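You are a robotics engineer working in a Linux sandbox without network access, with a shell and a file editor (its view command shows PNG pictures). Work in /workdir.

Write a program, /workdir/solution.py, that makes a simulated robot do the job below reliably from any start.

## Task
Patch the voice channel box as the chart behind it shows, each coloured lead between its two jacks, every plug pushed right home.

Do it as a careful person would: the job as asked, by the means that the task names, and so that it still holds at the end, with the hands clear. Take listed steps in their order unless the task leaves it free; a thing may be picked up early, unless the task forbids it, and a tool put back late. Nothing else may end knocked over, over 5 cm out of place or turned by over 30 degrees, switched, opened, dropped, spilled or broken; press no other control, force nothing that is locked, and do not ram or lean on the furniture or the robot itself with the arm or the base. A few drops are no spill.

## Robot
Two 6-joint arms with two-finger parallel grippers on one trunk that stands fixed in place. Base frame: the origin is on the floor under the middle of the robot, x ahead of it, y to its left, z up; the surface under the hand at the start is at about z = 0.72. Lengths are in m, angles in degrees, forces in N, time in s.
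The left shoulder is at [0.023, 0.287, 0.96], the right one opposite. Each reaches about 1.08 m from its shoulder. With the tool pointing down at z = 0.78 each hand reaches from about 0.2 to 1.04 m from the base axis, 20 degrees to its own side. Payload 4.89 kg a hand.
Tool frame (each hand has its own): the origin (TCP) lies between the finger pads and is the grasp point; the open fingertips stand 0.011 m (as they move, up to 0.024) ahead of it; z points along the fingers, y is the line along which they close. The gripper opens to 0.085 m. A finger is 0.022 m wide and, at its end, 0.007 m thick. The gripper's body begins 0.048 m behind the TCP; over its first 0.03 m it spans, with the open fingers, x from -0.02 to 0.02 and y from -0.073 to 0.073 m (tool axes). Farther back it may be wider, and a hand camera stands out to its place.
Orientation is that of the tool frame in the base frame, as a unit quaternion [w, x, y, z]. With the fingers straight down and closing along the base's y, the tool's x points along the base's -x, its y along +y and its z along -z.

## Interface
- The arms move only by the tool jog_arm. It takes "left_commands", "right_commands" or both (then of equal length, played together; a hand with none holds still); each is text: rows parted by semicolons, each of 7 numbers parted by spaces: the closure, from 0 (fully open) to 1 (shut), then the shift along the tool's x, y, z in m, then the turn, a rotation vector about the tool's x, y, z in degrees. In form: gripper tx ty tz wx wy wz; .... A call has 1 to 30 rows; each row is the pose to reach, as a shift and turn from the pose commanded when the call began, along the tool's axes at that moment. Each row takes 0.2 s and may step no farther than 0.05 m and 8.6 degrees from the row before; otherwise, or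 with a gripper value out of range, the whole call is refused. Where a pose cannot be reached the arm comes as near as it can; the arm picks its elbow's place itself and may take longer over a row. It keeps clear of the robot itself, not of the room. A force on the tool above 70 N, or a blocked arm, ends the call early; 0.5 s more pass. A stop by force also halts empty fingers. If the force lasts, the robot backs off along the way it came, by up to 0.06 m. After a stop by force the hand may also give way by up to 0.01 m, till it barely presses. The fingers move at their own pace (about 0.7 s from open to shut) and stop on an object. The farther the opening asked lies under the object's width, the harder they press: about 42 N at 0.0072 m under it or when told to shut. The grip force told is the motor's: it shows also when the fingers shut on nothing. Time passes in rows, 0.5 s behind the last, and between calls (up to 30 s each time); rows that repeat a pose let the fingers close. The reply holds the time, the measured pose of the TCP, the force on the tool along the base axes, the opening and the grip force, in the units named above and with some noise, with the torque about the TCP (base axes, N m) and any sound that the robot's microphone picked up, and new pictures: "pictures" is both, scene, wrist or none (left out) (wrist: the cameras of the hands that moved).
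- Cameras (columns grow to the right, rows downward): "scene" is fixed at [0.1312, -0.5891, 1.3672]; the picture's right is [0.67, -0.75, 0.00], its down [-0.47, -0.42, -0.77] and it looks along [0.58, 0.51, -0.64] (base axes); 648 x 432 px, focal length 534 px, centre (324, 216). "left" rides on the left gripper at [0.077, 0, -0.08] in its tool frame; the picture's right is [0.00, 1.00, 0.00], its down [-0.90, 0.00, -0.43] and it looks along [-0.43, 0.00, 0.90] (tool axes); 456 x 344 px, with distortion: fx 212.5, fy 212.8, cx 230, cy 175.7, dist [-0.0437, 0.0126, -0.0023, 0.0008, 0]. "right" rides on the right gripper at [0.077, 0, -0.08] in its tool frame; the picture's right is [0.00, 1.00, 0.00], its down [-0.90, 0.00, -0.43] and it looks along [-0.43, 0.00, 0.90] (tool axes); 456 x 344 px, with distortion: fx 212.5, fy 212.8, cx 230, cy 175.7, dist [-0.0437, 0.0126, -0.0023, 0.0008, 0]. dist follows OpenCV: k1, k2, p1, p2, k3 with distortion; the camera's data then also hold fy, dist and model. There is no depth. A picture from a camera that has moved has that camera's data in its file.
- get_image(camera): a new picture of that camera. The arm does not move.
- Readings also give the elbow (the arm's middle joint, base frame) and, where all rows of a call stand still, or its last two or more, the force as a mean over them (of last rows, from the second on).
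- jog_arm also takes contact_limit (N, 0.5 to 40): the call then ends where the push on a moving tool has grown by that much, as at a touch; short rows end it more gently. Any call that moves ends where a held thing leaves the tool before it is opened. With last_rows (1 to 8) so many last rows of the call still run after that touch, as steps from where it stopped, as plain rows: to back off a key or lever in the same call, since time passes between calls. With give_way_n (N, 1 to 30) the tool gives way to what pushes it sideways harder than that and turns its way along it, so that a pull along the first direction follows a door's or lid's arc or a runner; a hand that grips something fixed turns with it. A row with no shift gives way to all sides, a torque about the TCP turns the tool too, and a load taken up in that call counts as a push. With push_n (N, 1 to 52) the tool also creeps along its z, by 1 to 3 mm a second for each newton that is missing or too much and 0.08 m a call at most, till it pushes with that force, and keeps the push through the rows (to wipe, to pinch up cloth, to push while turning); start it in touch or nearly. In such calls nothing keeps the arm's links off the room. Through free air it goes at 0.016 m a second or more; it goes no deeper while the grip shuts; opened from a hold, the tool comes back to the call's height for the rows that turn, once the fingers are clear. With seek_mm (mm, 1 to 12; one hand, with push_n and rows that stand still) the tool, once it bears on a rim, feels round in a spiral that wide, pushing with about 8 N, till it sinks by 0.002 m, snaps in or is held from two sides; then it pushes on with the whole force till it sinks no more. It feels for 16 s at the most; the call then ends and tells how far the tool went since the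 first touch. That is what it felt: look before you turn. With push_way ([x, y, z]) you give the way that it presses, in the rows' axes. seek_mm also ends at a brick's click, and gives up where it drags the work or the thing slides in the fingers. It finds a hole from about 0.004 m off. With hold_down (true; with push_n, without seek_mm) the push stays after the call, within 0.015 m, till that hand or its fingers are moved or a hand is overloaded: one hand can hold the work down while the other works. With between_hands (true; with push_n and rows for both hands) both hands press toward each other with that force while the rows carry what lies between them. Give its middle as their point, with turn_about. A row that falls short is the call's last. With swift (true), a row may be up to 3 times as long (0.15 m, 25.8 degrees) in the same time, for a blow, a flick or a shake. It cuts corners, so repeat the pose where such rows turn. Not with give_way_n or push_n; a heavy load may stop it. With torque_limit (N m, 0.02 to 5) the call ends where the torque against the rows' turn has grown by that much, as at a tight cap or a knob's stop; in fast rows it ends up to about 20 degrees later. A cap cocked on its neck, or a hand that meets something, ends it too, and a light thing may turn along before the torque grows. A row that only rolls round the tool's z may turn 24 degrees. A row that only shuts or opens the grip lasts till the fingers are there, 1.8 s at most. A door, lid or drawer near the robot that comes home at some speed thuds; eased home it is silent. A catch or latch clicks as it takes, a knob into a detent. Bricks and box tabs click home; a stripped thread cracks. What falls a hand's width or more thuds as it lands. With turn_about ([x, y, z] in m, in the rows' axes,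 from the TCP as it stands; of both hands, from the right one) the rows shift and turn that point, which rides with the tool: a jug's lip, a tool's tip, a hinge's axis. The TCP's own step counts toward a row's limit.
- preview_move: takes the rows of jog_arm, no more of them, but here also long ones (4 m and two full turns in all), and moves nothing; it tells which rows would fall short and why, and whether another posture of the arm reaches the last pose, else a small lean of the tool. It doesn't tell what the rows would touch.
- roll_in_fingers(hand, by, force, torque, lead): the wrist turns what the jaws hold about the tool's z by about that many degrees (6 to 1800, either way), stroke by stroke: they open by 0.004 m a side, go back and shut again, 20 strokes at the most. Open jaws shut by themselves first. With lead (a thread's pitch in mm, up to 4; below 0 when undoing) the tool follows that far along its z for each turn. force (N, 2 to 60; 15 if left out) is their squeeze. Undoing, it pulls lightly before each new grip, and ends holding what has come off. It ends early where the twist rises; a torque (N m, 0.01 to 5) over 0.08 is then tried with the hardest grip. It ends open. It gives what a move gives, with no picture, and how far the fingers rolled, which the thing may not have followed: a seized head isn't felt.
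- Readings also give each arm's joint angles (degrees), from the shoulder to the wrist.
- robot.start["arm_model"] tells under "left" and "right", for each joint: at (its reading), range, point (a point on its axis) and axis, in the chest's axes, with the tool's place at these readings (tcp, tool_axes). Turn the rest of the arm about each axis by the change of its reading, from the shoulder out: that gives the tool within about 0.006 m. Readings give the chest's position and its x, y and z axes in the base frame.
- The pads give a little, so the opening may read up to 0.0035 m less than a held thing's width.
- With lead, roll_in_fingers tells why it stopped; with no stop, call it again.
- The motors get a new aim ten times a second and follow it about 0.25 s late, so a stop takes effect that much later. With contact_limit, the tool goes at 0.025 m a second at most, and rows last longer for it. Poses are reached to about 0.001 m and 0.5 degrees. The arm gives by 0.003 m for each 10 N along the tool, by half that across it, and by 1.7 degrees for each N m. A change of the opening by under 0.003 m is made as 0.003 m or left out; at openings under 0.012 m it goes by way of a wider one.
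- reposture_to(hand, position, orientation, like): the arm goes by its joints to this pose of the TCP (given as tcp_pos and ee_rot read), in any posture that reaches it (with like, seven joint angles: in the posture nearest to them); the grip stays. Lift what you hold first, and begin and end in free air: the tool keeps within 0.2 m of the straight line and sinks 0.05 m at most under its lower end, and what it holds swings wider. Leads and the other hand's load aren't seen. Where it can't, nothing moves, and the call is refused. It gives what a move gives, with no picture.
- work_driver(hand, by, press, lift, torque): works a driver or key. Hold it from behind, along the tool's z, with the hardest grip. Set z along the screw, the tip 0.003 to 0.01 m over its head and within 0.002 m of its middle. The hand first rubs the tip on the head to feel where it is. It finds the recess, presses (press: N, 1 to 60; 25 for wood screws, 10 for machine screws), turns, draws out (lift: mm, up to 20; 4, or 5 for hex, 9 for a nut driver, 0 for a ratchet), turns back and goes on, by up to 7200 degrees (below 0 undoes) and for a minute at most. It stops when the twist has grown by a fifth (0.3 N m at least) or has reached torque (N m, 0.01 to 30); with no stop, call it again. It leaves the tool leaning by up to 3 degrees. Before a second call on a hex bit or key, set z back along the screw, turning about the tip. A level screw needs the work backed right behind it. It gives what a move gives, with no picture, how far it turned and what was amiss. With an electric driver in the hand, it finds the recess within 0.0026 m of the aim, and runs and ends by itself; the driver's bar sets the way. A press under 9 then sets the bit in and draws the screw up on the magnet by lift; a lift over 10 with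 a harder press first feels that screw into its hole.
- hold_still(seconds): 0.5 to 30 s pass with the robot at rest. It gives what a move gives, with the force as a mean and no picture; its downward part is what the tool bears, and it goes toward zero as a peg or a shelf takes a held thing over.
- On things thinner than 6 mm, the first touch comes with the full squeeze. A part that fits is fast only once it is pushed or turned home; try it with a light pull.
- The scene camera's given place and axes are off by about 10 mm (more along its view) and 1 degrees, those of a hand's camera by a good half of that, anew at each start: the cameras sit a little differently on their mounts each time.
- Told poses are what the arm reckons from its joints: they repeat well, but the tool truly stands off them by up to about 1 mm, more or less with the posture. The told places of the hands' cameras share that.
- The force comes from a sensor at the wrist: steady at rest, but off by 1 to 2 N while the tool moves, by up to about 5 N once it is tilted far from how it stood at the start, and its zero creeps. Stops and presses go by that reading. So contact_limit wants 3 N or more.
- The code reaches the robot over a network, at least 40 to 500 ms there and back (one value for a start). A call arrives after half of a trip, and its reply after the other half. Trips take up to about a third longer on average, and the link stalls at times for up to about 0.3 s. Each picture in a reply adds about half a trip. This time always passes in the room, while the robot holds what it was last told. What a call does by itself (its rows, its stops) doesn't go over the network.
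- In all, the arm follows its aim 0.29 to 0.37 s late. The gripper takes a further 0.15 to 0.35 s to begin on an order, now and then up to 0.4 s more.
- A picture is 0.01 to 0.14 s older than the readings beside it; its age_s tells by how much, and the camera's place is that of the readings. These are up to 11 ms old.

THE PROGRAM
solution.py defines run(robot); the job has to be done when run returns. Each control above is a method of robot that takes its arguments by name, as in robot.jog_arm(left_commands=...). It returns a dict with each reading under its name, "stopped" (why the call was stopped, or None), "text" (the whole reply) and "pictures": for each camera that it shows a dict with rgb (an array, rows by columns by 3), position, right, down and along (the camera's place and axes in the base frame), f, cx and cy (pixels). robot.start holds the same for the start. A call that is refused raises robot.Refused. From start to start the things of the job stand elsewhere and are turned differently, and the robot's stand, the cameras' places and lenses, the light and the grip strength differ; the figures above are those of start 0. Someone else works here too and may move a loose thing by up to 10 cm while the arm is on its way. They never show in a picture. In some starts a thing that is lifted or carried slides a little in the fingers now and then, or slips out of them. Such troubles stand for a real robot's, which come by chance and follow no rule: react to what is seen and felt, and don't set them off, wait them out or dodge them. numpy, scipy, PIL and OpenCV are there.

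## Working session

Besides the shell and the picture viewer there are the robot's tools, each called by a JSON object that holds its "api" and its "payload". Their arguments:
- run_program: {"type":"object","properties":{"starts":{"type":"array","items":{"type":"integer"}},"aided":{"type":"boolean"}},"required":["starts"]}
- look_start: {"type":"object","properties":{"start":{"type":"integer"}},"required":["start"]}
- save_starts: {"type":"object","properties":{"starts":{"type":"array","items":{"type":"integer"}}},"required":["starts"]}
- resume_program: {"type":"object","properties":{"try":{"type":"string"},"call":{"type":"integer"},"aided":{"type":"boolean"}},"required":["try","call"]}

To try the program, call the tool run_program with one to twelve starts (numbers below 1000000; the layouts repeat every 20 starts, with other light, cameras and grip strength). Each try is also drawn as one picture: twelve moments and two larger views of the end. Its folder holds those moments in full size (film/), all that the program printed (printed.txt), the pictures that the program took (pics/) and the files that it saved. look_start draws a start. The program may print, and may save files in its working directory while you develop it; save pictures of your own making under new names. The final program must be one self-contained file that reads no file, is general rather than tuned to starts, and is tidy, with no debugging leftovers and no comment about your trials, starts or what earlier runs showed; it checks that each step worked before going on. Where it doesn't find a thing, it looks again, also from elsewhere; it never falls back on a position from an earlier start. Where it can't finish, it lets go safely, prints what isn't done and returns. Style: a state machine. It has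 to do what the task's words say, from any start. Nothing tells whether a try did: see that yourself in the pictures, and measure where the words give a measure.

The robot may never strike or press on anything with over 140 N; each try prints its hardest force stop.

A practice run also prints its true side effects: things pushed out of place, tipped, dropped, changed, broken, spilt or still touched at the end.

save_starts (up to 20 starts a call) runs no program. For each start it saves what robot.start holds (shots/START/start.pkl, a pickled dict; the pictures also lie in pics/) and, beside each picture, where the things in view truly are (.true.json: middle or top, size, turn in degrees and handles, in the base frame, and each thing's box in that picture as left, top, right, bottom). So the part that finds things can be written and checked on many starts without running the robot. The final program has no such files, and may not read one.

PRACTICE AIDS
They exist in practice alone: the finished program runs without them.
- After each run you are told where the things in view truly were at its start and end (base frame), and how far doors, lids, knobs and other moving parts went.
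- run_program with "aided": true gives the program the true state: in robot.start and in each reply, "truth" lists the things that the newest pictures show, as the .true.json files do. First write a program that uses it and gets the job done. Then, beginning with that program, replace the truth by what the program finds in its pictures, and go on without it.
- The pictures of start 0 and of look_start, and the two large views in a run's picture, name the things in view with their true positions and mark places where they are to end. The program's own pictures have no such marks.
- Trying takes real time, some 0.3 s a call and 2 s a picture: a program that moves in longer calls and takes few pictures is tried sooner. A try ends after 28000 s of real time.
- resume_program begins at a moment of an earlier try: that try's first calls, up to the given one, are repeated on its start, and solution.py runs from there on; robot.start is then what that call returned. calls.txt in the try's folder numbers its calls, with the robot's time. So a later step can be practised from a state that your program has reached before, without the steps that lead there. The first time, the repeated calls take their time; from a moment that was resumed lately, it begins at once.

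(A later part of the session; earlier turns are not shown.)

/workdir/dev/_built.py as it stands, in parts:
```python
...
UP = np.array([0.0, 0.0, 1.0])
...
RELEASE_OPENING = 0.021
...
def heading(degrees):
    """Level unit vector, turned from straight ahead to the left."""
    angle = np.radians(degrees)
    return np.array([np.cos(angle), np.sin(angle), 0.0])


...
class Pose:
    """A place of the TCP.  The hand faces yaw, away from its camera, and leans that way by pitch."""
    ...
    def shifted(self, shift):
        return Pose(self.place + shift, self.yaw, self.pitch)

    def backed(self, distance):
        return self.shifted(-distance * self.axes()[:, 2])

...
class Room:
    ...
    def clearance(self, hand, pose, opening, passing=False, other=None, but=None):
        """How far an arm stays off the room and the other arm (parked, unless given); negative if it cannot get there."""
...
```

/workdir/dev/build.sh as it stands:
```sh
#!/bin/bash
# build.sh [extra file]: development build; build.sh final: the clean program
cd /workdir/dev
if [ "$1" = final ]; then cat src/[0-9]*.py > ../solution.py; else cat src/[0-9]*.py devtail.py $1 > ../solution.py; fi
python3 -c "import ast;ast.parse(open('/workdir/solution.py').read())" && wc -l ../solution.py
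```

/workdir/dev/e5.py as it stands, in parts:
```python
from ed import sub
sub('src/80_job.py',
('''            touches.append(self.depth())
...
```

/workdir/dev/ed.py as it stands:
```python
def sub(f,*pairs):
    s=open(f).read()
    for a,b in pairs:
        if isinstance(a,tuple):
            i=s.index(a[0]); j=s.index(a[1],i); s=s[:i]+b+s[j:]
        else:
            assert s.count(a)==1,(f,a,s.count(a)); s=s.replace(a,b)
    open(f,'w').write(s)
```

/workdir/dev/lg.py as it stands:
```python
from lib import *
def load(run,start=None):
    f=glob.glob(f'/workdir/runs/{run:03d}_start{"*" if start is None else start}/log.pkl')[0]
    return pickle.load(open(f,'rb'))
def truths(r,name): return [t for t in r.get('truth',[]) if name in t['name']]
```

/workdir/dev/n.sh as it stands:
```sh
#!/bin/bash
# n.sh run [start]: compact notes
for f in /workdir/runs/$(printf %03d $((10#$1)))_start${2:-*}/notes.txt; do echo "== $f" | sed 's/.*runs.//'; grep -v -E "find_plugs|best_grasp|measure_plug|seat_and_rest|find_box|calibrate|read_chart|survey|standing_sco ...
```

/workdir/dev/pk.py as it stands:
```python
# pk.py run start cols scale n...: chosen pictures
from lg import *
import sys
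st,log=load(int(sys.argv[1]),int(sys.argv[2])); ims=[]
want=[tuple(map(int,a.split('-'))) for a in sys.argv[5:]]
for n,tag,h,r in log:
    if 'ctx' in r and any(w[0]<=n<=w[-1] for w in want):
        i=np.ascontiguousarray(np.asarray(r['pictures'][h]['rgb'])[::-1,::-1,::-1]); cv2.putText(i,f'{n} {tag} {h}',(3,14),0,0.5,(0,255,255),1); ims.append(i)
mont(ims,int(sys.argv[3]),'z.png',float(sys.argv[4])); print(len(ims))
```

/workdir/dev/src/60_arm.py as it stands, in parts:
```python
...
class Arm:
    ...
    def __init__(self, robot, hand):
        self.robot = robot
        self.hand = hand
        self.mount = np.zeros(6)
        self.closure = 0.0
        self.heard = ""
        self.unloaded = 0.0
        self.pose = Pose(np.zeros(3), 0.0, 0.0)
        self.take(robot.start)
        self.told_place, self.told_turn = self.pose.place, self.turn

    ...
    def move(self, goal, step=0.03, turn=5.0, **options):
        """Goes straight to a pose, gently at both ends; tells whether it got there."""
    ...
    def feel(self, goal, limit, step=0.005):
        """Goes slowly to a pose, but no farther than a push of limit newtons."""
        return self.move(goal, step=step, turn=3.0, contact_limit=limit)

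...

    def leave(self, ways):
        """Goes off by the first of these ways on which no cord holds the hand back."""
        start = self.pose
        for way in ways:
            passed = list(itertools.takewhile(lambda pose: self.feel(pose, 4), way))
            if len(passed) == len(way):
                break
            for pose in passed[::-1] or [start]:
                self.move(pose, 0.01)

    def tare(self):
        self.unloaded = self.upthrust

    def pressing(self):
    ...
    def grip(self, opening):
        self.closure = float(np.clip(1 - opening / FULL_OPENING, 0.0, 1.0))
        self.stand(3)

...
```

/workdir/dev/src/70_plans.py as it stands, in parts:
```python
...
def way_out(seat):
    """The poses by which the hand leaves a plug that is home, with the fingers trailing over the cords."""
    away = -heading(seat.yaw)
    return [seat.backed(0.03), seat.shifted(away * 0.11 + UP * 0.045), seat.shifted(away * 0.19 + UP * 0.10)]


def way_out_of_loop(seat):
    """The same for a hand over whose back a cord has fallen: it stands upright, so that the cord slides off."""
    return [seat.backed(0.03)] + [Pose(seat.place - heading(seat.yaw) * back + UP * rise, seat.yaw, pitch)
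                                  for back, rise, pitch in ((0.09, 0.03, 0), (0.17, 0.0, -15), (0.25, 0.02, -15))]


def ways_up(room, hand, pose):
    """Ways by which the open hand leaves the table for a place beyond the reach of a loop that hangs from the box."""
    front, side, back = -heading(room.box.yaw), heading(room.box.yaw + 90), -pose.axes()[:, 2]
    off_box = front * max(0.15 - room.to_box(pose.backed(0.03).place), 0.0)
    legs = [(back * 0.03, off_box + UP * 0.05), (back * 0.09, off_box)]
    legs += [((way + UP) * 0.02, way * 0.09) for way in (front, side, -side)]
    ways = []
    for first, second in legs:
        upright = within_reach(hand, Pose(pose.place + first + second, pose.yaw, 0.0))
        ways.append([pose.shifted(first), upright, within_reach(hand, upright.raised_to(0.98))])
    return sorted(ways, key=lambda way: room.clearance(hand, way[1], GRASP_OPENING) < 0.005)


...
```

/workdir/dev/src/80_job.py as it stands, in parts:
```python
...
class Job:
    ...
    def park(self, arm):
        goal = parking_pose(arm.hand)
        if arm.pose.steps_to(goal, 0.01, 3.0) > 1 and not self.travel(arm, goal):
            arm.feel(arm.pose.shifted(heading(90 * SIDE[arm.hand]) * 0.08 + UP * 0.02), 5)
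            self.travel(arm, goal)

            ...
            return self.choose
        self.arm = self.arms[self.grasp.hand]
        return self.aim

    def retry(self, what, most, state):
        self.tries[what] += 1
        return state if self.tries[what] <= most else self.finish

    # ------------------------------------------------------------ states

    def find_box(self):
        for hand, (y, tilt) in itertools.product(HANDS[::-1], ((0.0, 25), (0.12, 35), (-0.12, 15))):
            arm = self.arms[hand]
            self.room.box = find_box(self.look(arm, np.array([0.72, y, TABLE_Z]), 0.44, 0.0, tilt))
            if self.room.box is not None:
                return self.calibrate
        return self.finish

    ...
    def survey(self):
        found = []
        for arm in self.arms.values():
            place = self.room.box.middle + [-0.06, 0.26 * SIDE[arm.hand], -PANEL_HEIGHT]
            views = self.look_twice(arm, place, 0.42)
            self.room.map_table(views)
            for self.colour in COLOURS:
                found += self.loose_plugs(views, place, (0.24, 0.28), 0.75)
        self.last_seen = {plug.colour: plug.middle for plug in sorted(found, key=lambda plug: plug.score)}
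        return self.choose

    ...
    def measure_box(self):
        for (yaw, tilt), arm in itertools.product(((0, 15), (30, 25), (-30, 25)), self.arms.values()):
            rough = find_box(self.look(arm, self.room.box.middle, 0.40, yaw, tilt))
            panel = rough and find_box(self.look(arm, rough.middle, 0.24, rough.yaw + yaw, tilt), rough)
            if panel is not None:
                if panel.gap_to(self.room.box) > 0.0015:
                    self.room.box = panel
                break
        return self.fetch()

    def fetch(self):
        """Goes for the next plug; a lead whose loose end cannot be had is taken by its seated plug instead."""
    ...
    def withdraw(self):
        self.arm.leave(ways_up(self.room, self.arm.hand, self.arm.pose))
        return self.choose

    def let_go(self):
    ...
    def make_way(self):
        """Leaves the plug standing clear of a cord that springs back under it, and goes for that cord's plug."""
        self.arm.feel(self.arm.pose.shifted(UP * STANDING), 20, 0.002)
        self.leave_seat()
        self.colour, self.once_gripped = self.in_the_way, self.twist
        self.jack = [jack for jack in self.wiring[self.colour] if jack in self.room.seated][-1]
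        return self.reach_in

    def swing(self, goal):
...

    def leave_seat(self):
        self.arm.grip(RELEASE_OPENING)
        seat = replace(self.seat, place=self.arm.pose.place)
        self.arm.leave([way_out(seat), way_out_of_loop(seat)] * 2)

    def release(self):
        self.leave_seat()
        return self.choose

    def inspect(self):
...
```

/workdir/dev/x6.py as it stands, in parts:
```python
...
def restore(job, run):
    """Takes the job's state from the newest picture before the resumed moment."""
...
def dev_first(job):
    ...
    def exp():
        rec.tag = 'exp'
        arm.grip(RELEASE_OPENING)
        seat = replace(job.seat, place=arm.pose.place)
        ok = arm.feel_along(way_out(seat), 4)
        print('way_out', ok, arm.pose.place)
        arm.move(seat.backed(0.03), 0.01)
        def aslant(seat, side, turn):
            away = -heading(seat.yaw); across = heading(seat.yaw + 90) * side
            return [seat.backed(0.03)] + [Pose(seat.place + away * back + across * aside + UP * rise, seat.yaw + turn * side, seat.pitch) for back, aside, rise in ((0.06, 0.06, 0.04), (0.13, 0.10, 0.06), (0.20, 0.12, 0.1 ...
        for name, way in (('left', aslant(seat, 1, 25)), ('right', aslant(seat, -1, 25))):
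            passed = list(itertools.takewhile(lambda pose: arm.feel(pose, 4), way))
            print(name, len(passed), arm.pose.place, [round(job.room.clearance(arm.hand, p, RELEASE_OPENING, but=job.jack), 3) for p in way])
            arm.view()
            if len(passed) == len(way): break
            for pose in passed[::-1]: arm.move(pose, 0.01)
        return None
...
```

View /workdir/dev/z.png

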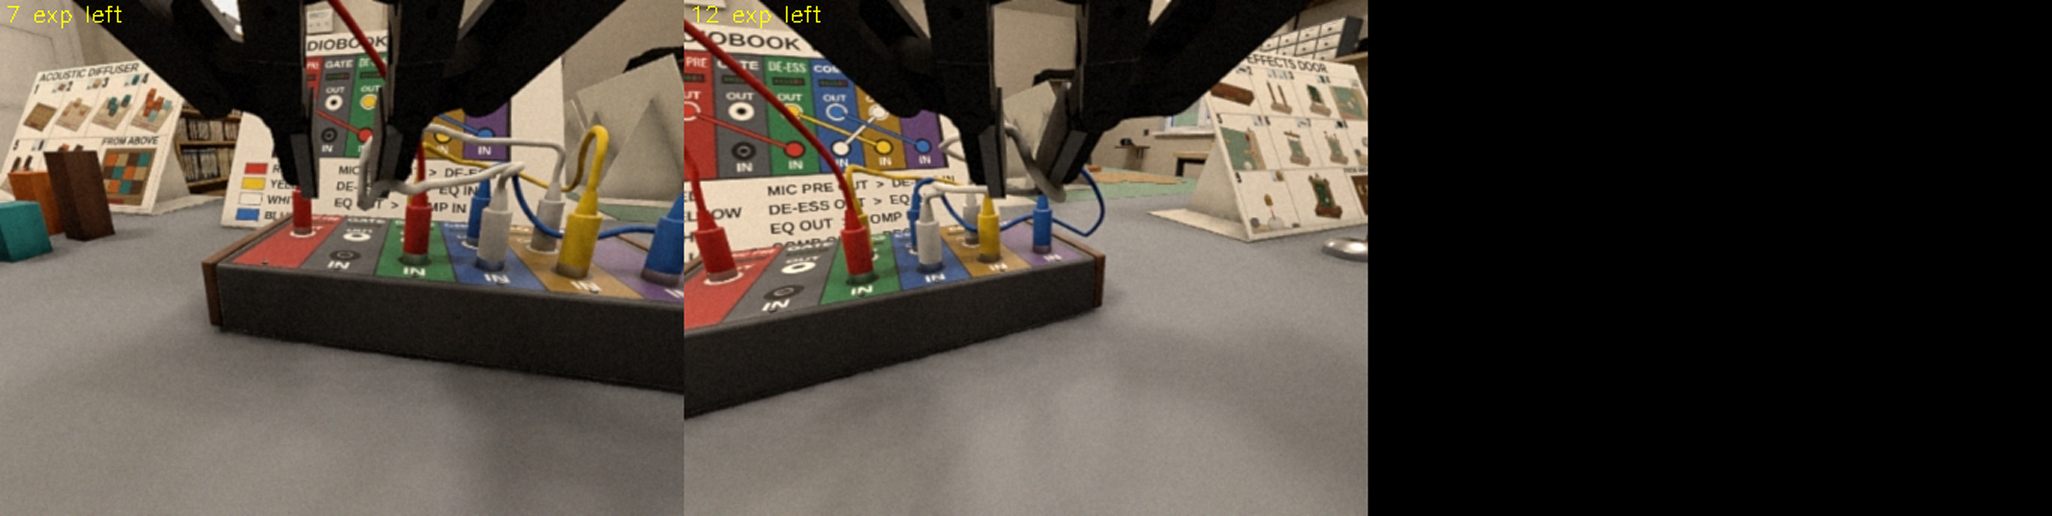

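```bash
cd /workdir/dev; python - <<'E'
from ed import sub
sub('x6.py',("(('left', aslant(seat, 1, 25)), ('right', aslant(seat, -1, 25)))","(('straight', [seat.backed(0.03), seat.backed(0.12), seat.backed(0.22)]), ('steep', [seat.backed(0.03), seat.backed(0.08).shifted(UP * 0.05), seat.backed(0.14).shifted(UP * 0.12)]))"))
E
./build.sh x6.py
```

```text
1826 ../solution.py
```

{"api": "resume_program", "payload": {"try": "048_start104", "call": 1146, "aided": true}}

```text
start 104: the program ran to its end; ended at 2755 s after 12 calls; force stops 0; side effects: none; picture: runs/051_start104/film.png
truly, at the start (base frame, m): red jumper lead middle [0.61, 0.143, 0.723]; red jumper plug middle [0.52, 0.071, 0.727], turned -59.0 degrees; red jumper plug middle [0.501, 0.1, 0.727], turned -63.0 degrees; yellow jumper lead middle [0.839, -0.29, 0.723]; yellow jumper plug middle [0.723, -0.283, 0.727], turned -85.0 degrees; yellow jumper plug middle [0.727, -0.318, 0.727], turned -85.0 degrees; white jumper lead middle [0.634, 0.233, 0.734]; white jumper plug middle [0.532, 0.183, 0.727], turned 139.0 degrees; white jumper plug middle [0.519, 0.217, 0.727], turned -73.0 degrees; blue jumper lead middle [0.596, -0.162, 0.723]; blue jumper plug middle [0.513, -0.082, 0.727], turned -102.0 degrees; blue jumper plug middle [0.506, -0.118, 0.727], turned -102.0 degrees; voice channel box middle [0.685, -0.048, 0.743], turned -84.0 degrees; tall diffuser block middle [0.735, 0.375, 0.772], turned -94.0 degrees; low diffuser block middle [0.66, 0.375, 0.747], turned -88.0 degrees; low diffuser block middle [0.585, 0.375, 0.747], turned -87.0 degrees
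truly, at the end (base frame, m): red jumper lead middle [0.639, 0.024, 0.877]; red jumper plug middle [0.641, -0.029, 0.772], turned 51.0 degrees; red jumper plug middle [0.676, 0.056, 0.772], turned -79.0 degrees; yellow jumper lead middle [0.715, -0.091, 0.817]; yellow jumper plug middle [0.647, -0.111, 0.771], turned 68.0 degrees; yellow jumper plug middle [0.683, -0.026, 0.772], turned -129.0 degrees; white jumper lead middle [0.646, -0.053, 0.828]; white jumper plug middle [0.689, -0.108, 0.772], turned -146.0 degrees; white jumper plug middle [0.644, -0.07, 0.772], turned -169.0 degrees; blue jumper lead middle [0.675, -0.157, 0.793]; blue jumper plug middle [0.65, -0.152, 0.772], turned -87.0 degrees; blue jumper plug middle [0.686, -0.067, 0.772], turned -167.0 degrees; voice channel box middle [0.682, -0.047, 0.743], turned -86.0 degrees; china door knob middle [0.37, -0.6, 0.733], turned -90.0 degrees; hinge post middle [0.451, -0.527, 0.741], turned -90.0 degrees; frame thumb nut middle [0.37, -0.665, 0.727], turned -90.0 degrees
way_out False [ 0.5647 -0.035   0.8316]
straight 1 [ 0.557  -0.0351  0.8638] [0.029, 0.099, 0.195]
steep 3 [ 0.5212 -0.0383  1.0193] [0.029, 0.091, 0.203]
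proud y[-1, 0] home 7 t 2755
```

```bash
cd /workdir/dev; rm -f z.png; python pk.py 51 104 3 1.5 0-20; cat ../runs/051_start104/notes.txt | cut -c1-200
```

```text
2
[0 0s] exp red ('IN', 2) 
[3 2733s]   ! exp left [0.5647, -0.035, 0.8316] F [1.3, 0.5, 2.0] open 0.0213 lim 4  stopped in row 10 (left hand): contact
[6 2740s]   ! exp left [0.557, -0.0351, 0.8638] F [-0.6, 0.9, 1.1] open 0.0213 lim 4  stopped in row 15 (left hand): contact
```

View /workdir/dev/z.png

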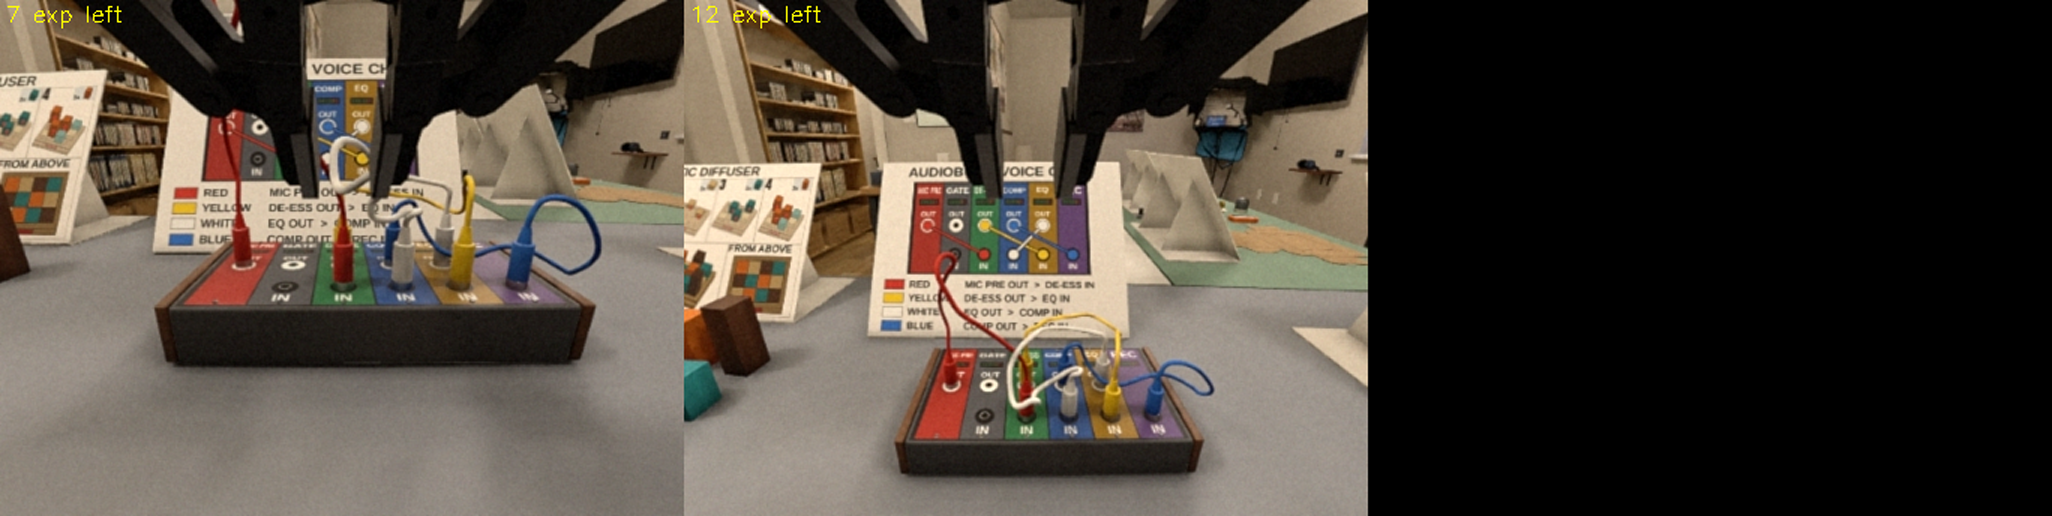

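```bash
cd /workdir/runs; for d in 03[0-9]_* 04[0-8]_*; do n=$(grep -cE "^\[[0-9]+ [0-9]+s\]   ! (release|withdraw|let_go|make_way)" $d/notes.txt 2>/dev/null); [ "$n" != 0 ] && [ -n "$n" ] && echo $d $(grep -E "^\[[0-9]+ [0-9]+s\]   ! (release|withdraw|let_go|make_way)" $d/notes.txt | sed -E 's/^\[([0-9]+) [0-9]+s\]   ! ([a-z_]{3}).*/\1\2/' | tr '\n' ' '); done; cd ../dev; ./n.sh 048 103 | grep -B3 -A1 measure_box | cut -c1-140 | head -60
```

```text
037_start1 646rel 649rel
037_start11 62let 362rel 365rel
037_start12 200let
038_start10 921wit
038_start19 666wit 783rel
047_start10 781wit 783wit 785wit 787wit 789wit
047_start16 870rel
047_start19 665mak
048_start104 1011mak 1014mak 1017mak 1149rel 1152rel 1155rel 1158rel
048_start103/notes.txt
[34] measure_box blue O3 
[39] locate blue O3 
--
[121] stage blue I5 
[126] ! stage right [0.5164, -0.0843, 1.1146] F [4.0, -0.5, 1.4] o133 lim 3.5 r25 contact
[133] let_go blue I5 
[140] measure_box blue I5 
[145] locate blue I5 
--
[198] locate white O4 
[222] stage white O4 
[232] let_go white O4 
[240] measure_box white O4 
[245] locate white O4 
--
[364] ! push right [0.6639, -0.1063, 0.7983] F [0.6, 2.2, 9.1] o133 lim None snap 
[366] steps 10:4 11:6 15:5 16:5 17:8 17:11 18:13 18:17 20:17 20:21 26:14 28:14 30:13S 30:21S -> release
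[366] release white O4 true -0.7 0.1 5.3 tilt 1 pitch 46
[373] measure_box white I3 
[378] locate white I3 
[409] stage white I3 
[414] ! stage right [0.5295, -0.1248, 1.1183] F [3.8, -0.6, 2.1] o136 lim 3.5 r25 contact
[421] let_go white I3 
[428] measure_box white I3 
[433] locate white I3 
--
[484] stage white I3 
[489] ! stage right [0.5103, -0.1259, 1.1035] F [3.4, 0.2, 1.7] o133 lim 3.5 r26 contact
[496] let_go white I3 
[504] measure_box white I3 
[509] locate white I3 
--
[563] ! push right [0.6177, -0.0742, 0.792] F [-8.5, 1.4, 11.1] o133 lim None snap 
[565] steps 8:9 9:11 9:14 10:18 10:21 10:24 12:25 14:25 22:14 22:17 22:21 23:24 25:25 31:15 33:15 36:15S 36:21S -> release
[565] release white I3 true 0.1 1.3 5.3 tilt 1 pitch 42
[572] measure_box yellow O2 
[577] locate yellow O2 
[600] stage yellow O2 
[609] let_go yellow O2 
[616] measure_box yellow O2 
[621] locate yellow O2 
--
[672] ! push right [0.6584, -0.0143, 0.7982] F [-4.1, 3.5, 6.8] o133 lim None snap 
[674] steps 9:6 10:9 14:6 15:5 16:8 16:13 17:15 18:17 19:19 24:13 26:12 28:11S 29:18S -> release
[674] release yellow O2 true -0.4 0.4 5.3 tilt 1 pitch 46
[682] measure_box yellow I4 
[687] locate yellow I4 
```

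```bash
cd /workdir/dev; ./n.sh 047 10 | awk -F'[][]' '$2>=740 && $2<=860' | cut -c1-160; tail -3 ../runs/047_start10/printed.txt | cut -c1-300; grep -c . ../runs/047_start10/calls.txt
```

```text
[745] ! push right [0.7159, -0.0125, 0.798] F [1.1, -2.0, 7.5] o132 lim None snap 
[747] steps 10:5 13:4 15:3 16:6 16:8 17:10 18:13 18:15 24:10 26:9 28:9S 28:16S -> release
[747] release yellow O2 true 0.8 0.2 5.2 tilt 0 pitch 46
[754] locate yellow I4 
[779] ! take right [0.6818, -0.2059, 0.7651] F [-1.2, 1.1, 0.3] o lim 8 r4 the held thing left the tool
[779] let_go yellow I4 
[781] ! withdraw right [0.6831, -0.2083, 0.7708] F [-0.1, -3.1, 2.6] o248 lim 4 r3 contact
[783] ! withdraw right [0.6827, -0.2085, 0.767] F [-0.7, -2.5, 2.2] o248 lim 4 r3 contact
[785] ! withdraw right [0.6823, -0.2081, 0.767] F [-0.5, -2.6, 3.2] o248 lim 4 r2 contact
[787] ! withdraw right [0.682, -0.208, 0.7662] F [-0.1, -3.0, 2.4] o248 lim 4 r3 contact
[789] ! withdraw right [0.6819, -0.2081, 0.7668] F [-0.7, -2.9, 2.7] o248 lim 4 r2 contact
[793] locate yellow I4 
[803] tight route locate -0.005
[824] stage yellow I4 
[829] ! stage right [0.5879, -0.0327, 1.0981] F [-0.5, 1.6, -2.4] o036 lim 3.5 r24 contact
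[836] let_go yellow I4 
[843] locate yellow I4 
proud r[-1, 0] home 8 t 4066 locate 22 stage 9 regrip 11 reach_in 8 twist 3 sweep 4 back_out 2 put_down 1 unplug 1
1698
```

```bash
cd /workdir/runs; for d in 03[0-9]_* 04[0-8]_*; do a=$(grep -c "find_box measure_box None" $d/notes.txt 2>/dev/null); b=$(grep -c "find_box check_box None" $d/notes.txt 2>/dev/null); c=$(grep -c "find_box line_up None" $d/notes.txt 2>/dev/null); [ "$a$b$c" != 000 ] && echo -n "$d:$a/$b/$c  "; done; echo; cd ../dev; cat src/30_panel.py
```

```text
038_start24:0/0/1  048_start104:336/56/1  
# ---------------------------------------------------------------- the panel and the chart

def module_u(column):
    return (column - 2.5) * MODULE_WIDTH


@dataclass
class Panel:
    """The box's panel, or its drawing on the chart.  yaw is the way that its back edge lies."""
    middle: np.ndarray
    yaw: float
    slope: float = 0.0
    scale: float = 1.0

    def axes(self):
        slope = np.radians(self.slope)
        return np.array([heading(self.yaw - 90), -heading(self.yaw) * np.cos(slope) - UP * np.sin(slope)])

    def point(self, uv):
        return self.middle + np.asarray(uv) @ self.axes() * self.scale

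    def jack(self, jack):
        return self.point([module_u(jack[1]), ROW_V[jack[0]]])

    def moved(self, change):
        return Panel(self.middle + change[:3], self.yaw + np.degrees(change[3]), self.slope, self.scale)

    def gap_to(self, other):
        corners = np.array([[-1, -1], [-1, 1], [1, -1], [1, 1]]) * BOX_HALF
        return flat_distance(self.point(corners), other.point(corners)).max()


def panel_edges():
    """Points on the panel's edges: their place, their normal and the change of colour along it."""
    dark = np.full(3, 0.45)
    edges = []
    for row, column in JACKS:
        for angle in np.arange(0, 360, 18):
            normal = heading(angle)[:2]
            edges.append(([module_u(column), ROW_V[row]] + normal * RING_RADIUS, normal,
                          MODULE_RGB[column] - RING_RGB[row]))
    for column, colour in enumerate(MODULE_RGB):
        for shift, sign in itertools.product((-0.011, -0.007, 0.007, 0.011), (-1, 1)):
            u = module_u(column) + shift
            edges.append(([u, sign * MODULE_HALF_LENGTH], [0, sign], dark - colour))
            edges.append(([u, -0.037 + sign * 0.0047], [0, sign], colour - dark))
    for column, change in enumerate(np.diff(MODULE_RGB, axis=0)):
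        for v in np.arange(-0.042, 0.061, 0.009):
            edges.append(([module_u(column + 0.5), v], [1, 0], change - change.mean()))
    places, normals, changes = (np.array(part, float) for part in zip(*edges))
    return places, normals, unit(changes)


EDGE_UV, EDGE_NORMAL, EDGE_CHANGE = panel_edges()
ON_RING = np.arange(len(EDGE_UV)) < 20 * len(JACKS)


def pattern(rgb):
    """Hue and brightness, scaled so that they count alike in matching."""
    total = rgb.sum(-1) + 0.6
    return np.stack([(rgb[..., 0] - rgb[..., 1]) / total, (rgb[..., 2] - rgb[..., 1]) / total,
                     0.04 * np.minimum(total, 6.0)], -1).astype(np.float32)


def uv_grid(half_u, half_v, step):
    u = np.arange(-round(half_u / step), round(half_u / step) + 1) * step
    v = np.arange(-round(half_v / step), round(half_v / step) + 1) * step
    return np.stack(np.meshgrid(u, v), -1)


def panel_colours(uv):
    """What the bare panel shows at these places."""
    u, v = uv[..., 0], uv[..., 1]
    column = np.clip(np.floor(u / MODULE_WIDTH + 3), 0, 5).astype(int)
    rgb = MODULE_RGB[column]
    rgb[(np.abs(u - module_u(column)) < 0.014) & (np.abs(v + 0.037) < 0.0047)] = 0.45
    for row, jack_column in JACKS:
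        radius = np.hypot(u - module_u(jack_column), v - ROW_V[row])
        rgb[radius < RING_RADIUS] = RING_RGB[row]
        rgb[radius < 0.0036] = 0.4
    rgb[(np.abs(u) > 3 * MODULE_WIDTH) | (np.abs(v) > MODULE_HALF_LENGTH)] = 0.5
    return rgb


def match_panel(view, guesses, reach_u, reach_v):
    """Slides the panel's pattern over the plane of each guess and returns the best fit."""
    step = 0.003
    template = pattern(cv2.GaussianBlur(panel_colours(uv_grid(0.129, 0.072, step)), (0, 0), 0.7))
    image = pattern(cv2.GaussianBlur(view.balanced(), (0, 0), 0.8))
    grid = uv_grid(0.129 + reach_u, 0.072 + reach_v, step)
    half = np.array(template.shape[:2]) // 2
    best, best_score = None, -1.0
    for guess in guesses:
        seen = view.sample(image, guess.point(grid))
        seen[::2, ::2] += 0.02
        scores = cv2.matchTemplate(seen, template, cv2.TM_CCOEFF_NORMED)
        at = np.unravel_index(np.argmax(scores), scores.shape)
        if scores[at] > best_score:
            best_score = scores[at]
            best = Panel(guess.point(grid[tuple(at + half)]), guess.yaw, guess.slope, guess.scale)
    return best


def trace_edges(view, panel, reach, wanted=True):
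    """Looks for each edge within reach; returns those found, their rays and their sharpness."""
    offsets = np.linspace(-1, 1, 33) * (reach + 0.002)
    step = offsets[1] - offsets[0]
    points = panel.point(EDGE_UV[:, None] + EDGE_NORMAL[:, None] * offsets[:, None])
    profile = np.einsum("eoc,ec->eo", view.sample(view.balanced(), points), EDGE_CHANGE)
    rise = ndimage.gaussian_filter1d(profile, max(0.0006 / step, 1.0), axis=1, order=1, mode="nearest")
    peak = np.argmax(rise, 1)
    inner = np.clip(peak, 1, len(offsets) - 2)
    before, top, after = (rise[np.arange(len(peak)), inner + k] for k in (-1, 0, 1))
    found = offsets[inner] + step * 0.5 * (before - after) / np.minimum(before - 2 * top + after, -1e-9)
    good = (wanted & view.sees(points).all(1) & (np.abs(offsets[peak]) <= reach) & (top / step > 45)).nonzero()[0]
    hits = panel.point(EDGE_UV[good] + EDGE_NORMAL[good] * found[good, None])
    pixels_per_metre = np.linalg.norm(view.project(points[good, 17]) - view.project(points[good, 16]), axis=1) / step
    return good, (hits - view.place) @ view.axes, np.minimum(pixels_per_metre, 1500.0)


def edge_errors(view, panel, traced):
    """How far the traced edges lie from those of this panel, in about pixels."""
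    good, rays, pixels_per_metre = traced
    axes = panel.axes()
    normal = np.cross(*axes)
    rays = rays @ view.axes.T
    hits = view.place + rays * ((panel.middle - view.place) @ normal / (rays @ normal))[:, None]
    uv = (hits - panel.middle) @ axes.T / panel.scale
    return np.sum((uv - EDGE_UV[good]) * EDGE_NORMAL[good], 1) * pixels_per_metre


def fit_panel(view, panel, reaches=(0.006, 0.004, 0.002, 0.0015)):
    """Draws a panel onto the edges in the picture; returns it and the share of edges that agree."""
    errors = np.zeros(0)
    for reach in reaches:
        traced = trace_edges(view, panel, reach)
        if len(traced[0]) < 30:
            return panel, 0.0
        fit = least_squares(lambda c: np.r_[edge_errors(view, panel.moved(c), traced), 100 * c[2]],
                            np.zeros(4), loss="cauchy", f_scale=250 * reach, x_scale=[1e-3, 1e-3, 1e-3, 1e-2])
        panel, errors = panel.moved(fit.x), fit.fun[:-1]
    return panel, np.count_nonzero(np.abs(errors) < 0.6) / len(EDGE_UV)


def find_box(view, near=None):
    """The box's panel in this picture, or None."""
    if near is not None:
        panel, share = fit_panel(view, near, (0.003, 0.002, 0.0015))
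        if share > 0.4:
            return panel
    middle = np.array([0.68, 0.0, TABLE_Z + PANEL_HEIGHT])
    guess = match_panel(view, [Panel(middle, yaw) for yaw in range(-60, 61, 4)], 0.36, 0.30)
    panel, share = fit_panel(view, guess)
    return panel if share > 0.4 else None


def calibrate(views, panels):
    """The camera's mount and the panel's place from several views of it, or None if they clash."""
    mount = np.zeros(6)
    traces = [trace_edges(view, panel, 0.0015, ON_RING) for view, panel in zip(views, panels)]
    panel = panels[0]

    def errors(change):
        for view in views:
            view.set_mount(change[:6])
        return np.concatenate([edge_errors(view, panel.moved(change[6:]), traced)
                               for view, traced in zip(views, traces)])

    for loss, scale in (("soft_l1", 2.0), ("cauchy", 0.3)):
        fit = least_squares(lambda c: np.r_[errors(c), 30 * c[:3], 15 * c[3:6]], np.r_[mount, np.zeros(4)],
                            loss=loss, f_scale=scale, x_scale=1e-3)
        mount, panel = fit.x[:6], panel.moved(fit.x[6:])
    errors(np.r_[mount, np.zeros(4)])
    worst = max(np.median(np.abs(edge_errors(view, panel, traced))) for view, traced in zip(views, traces))
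    return (mount, panel) if worst < 0.6 and np.linalg.norm(mount[:3]) < 0.03 else None


def find_chart(view, box):
    """The drawing on the chart behind the box, or None."""
    height = TABLE_Z + CHART_DRAWING_UP * np.sin(np.radians(CHART_SLOPE))
    guesses = [Panel(np.array([box.middle[0] + back, box.middle[1], height]), yaw, CHART_SLOPE, CHART_SCALE)
               for back in np.arange(0.12, 0.42, 0.015) for yaw in range(-20, 21, 5)]
    chart, share = fit_panel(view, match_panel(view, guesses, 0.21, 0.012))
    return chart if share > 0.35 else None


def read_wiring(view, chart):
    """The two jacks of each colour as the chart marks them, or None if some are hidden."""
    margin = np.array([[u, v] for u in (-0.145, 0.145) for v in np.linspace(-0.06, 0.06, 9)])
    paper = np.percentile(view.sample(view.rgb, chart.point(margin)), 75, axis=0)
    wiring = {colour: [] for colour in COLOURS}
    for jack in JACKS:
        spots = chart.point(uv_grid(0.001, 0.001, 0.001) + [module_u(jack[1]), ROW_V[jack[0]]])
        rgb = view.sample(view.rgb, spots).mean((0, 1)) / paper * 1.7
        scores = {colour: colour_likeness(rgb, colour) for colour in COLOURS}
        colour = max(scores, key=scores.get)
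        if scores[colour] > 0.55:
            wiring[colour].append(jack)
    return wiring if all(len(jacks) == 2 for jacks in wiring.values()) else None
```

```bash
cd /workdir/dev; rm -rf src_v7; cp -r src src_v7; python - <<'E'
from ed import sub
sub('src/70_plans.py',
(('def way_out_of_loop','def ways_up'),'''def ways_out(room, hand, seat):
    """The usual way from a plug, then two that draw a finger out of a loop and one that sheds a cord from the hand's back."""
    others = [[seat.backed(0.12), seat.backed(0.22)],
              [seat.backed(0.08).shifted(UP * 0.05), seat.backed(0.14).shifted(UP * 0.12)],
              [Pose(seat.place - heading(seat.yaw) * back + UP * rise, seat.yaw, pitch)
               for back, rise, pitch in ((0.09, 0.03, 0), (0.17, 0.0, -15), (0.25, 0.02, -15))]]
    return [way_out(seat)] + [[seat.backed(0.03)] + way for way in others
                              if all(room.clearance(hand, pose, RELEASE_OPENING) > 0 for pose in way)]


'''))
sub('src/60_arm.py',
("        self.heard = \"\"\n        self.unloaded","        self.heard = \"\"\n        self.caught = False\n        self.unloaded"),
(('    def leave','    def tare'),'''    def leave(self, ways):
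        """Goes off by the first of these ways on which no cord holds the hand back; later rounds pull harder."""
        start = self.pose
        for limit, way in itertools.product((4, 4, 6, 9), ways):
            passed = list(itertools.takewhile(lambda pose: self.feel(pose, limit), way))
            if len(passed) == len(way):
                self.caught = False
                return
            self.caught |= bool(self.stopped)
            for pose in passed[::-1] or [start]:
                self.move(pose, 0.01)

'''))
sub('src/80_job.py',
('''    # ------------------------------------------------------------ states
''','''    def leave(self, ways, then):
        self.arm.leave(ways)
        return self.finish if self.arm.caught else then

    def leave_seat(self, then):
        arm = self.arm
        arm.grip(RELEASE_OPENING)
        return self.leave(ways_out(self.room, arm.hand, replace(self.seat, place=arm.pose.place)), then)

    # ------------------------------------------------------------ states
'''),
('''                    self.room.box = panel
                break
        return self.fetch()
''','''                    self.room.box = panel
                return self.fetch()
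        return self.retry("measure", 2, self.measure_box)
'''),
('''        self.arm.leave(ways_up(self.room, self.arm.hand, self.arm.pose))
        return self.choose
''','''        return self.leave(ways_up(self.room, self.arm.hand, self.arm.pose), self.choose)
'''),
('''        self.leave_seat()
        self.colour, self.once_gripped = self.in_the_way, self.twist
        self.jack = [jack for jack in self.wiring[self.colour] if jack in self.room.seated][-1]
        return self.reach_in
''','''        self.colour, self.once_gripped = self.in_the_way, self.twist
        self.jack = [jack for jack in self.wiring[self.colour] if jack in self.room.seated][-1]
        return self.leave_seat(self.reach_in)
'''),
('''    def leave_seat(self):
        self.arm.grip(RELEASE_OPENING)
        seat = replace(self.seat, place=self.arm.pose.place)
        self.arm.leave([way_out(seat), way_out_of_loop(seat)] * 2)

    def release(self):
        self.leave_seat()
        return self.choose
''','''    def release(self):
        return self.leave_seat(self.choose)
'''),
('''        for arm in self.arms.values():
            self.park(arm)
        if not self.wiring''','''        for arm in self.arms.values():
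            if arm.caught:
                print(f"Not done: something holds the {arm.hand} hand back, so it stays where it is.")
            else:
                self.park(arm)
        if not self.wiring'''),
)
E
cat resume.py > x6.py; cat >> x6.py <<'E'

def dev_first(job):
    restore(job, 48)
    job.room.seated[job.jack] = job.colour; job.home.add(job.jack)
    return job.release
E
./build.sh x6.py
```

```text
1820 ../solution.py
```

{"api": "resume_program", "payload": {"try": "048_start104", "call": 1146, "aided": true}}

```text
start 104: the program ran to its end; ended at 2786 s after 22 calls; force stops 0; side effects: none; picture: runs/052_start104/film.png
truly, at the start (base frame, m): red jumper lead middle [0.61, 0.143, 0.723]; red jumper plug middle [0.52, 0.071, 0.727], turned -59.0 degrees; red jumper plug middle [0.501, 0.1, 0.727], turned -63.0 degrees; yellow jumper lead middle [0.839, -0.29, 0.723]; yellow jumper plug middle [0.723, -0.283, 0.727], turned -85.0 degrees; yellow jumper plug middle [0.727, -0.318, 0.727], turned -85.0 degrees; white jumper lead middle [0.634, 0.233, 0.734]; white jumper plug middle [0.532, 0.183, 0.727], turned 139.0 degrees; white jumper plug middle [0.519, 0.217, 0.727], turned -73.0 degrees; blue jumper lead middle [0.596, -0.162, 0.723]; blue jumper plug middle [0.513, -0.082, 0.727], turned -102.0 degrees; blue jumper plug middle [0.506, -0.118, 0.727], turned -102.0 degrees; voice channel box middle [0.685, -0.048, 0.743], turned -84.0 degrees; tall diffuser block middle [0.735, 0.375, 0.772], turned -94.0 degrees; low diffuser block middle [0.66, 0.375, 0.747], turned -88.0 degrees; low diffuser block middle [0.585, 0.375, 0.747], turned -87.0 degrees
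truly, at the end (base frame, m): red jumper lead middle [0.64, 0.024, 0.877]; red jumper plug middle [0.641, -0.029, 0.772], turned 51.0 degrees; red jumper plug middle [0.676, 0.056, 0.772], turned -79.0 degrees; yellow jumper lead middle [0.715, -0.091, 0.817]; yellow jumper plug middle [0.647, -0.111, 0.771], turned 68.0 degrees; yellow jumper plug middle [0.683, -0.026, 0.772], turned -129.0 degrees; white jumper lead middle [0.645, -0.053, 0.828]; white jumper plug middle [0.689, -0.108, 0.772], turned -146.0 degrees; white jumper plug middle [0.644, -0.07, 0.772], turned -169.0 degrees; blue jumper lead middle [0.675, -0.157, 0.793]; blue jumper plug middle [0.65, -0.152, 0.772], turned -87.0 degrees; blue jumper plug middle [0.686, -0.067, 0.772], turned -167.0 degrees; china door knob middle [0.37, -0.6, 0.733], turned -90.0 degrees; hinge post middle [0.451, -0.527, 0.741], turned -90.0 degrees; frame thumb nut middle [0.37, -0.665, 0.727], turned -90.0 degrees; door plinth middle [0.495, -0.695, 0.74], turned -90.0 degrees
proud y[-1, 0] home 8 t 2786
```

```bash
cd /workdir/dev; cat ../runs/052_start104/notes.txt | cut -c1-200
```

```text
[0 0s] release red ('IN', 2) 
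[3 2733s]   ! release left [0.566, -0.0353, 0.8308] F [1.3, 0.5, 1.9] open 0.0213 lim 4  stopped in row 10 (left hand): contact
[6 2740s]   ! release left [0.5582, -0.0346, 0.8626] F [-0.8, 0.9, 1.5] open 0.0213 lim 4  stopped in row 14 (left hand): contact
[10 2754s] inspect red ('IN', 2) 
[21 2781s]     standing_score red 0.39
[21 2781s]     standing_score red 0.53
[21 2781s]     standing_score blue 0.36
[21 2781s]     standing_score blue 0.55
[21 2781s]     standing_score yellow 0.48
[21 2781s]     standing_score yellow 0.42
[21 2781s]     standing_score white 0.44
[21 2781s]     standing_score white 0.53
[21 2781s] finish red ('IN', 2) 
```

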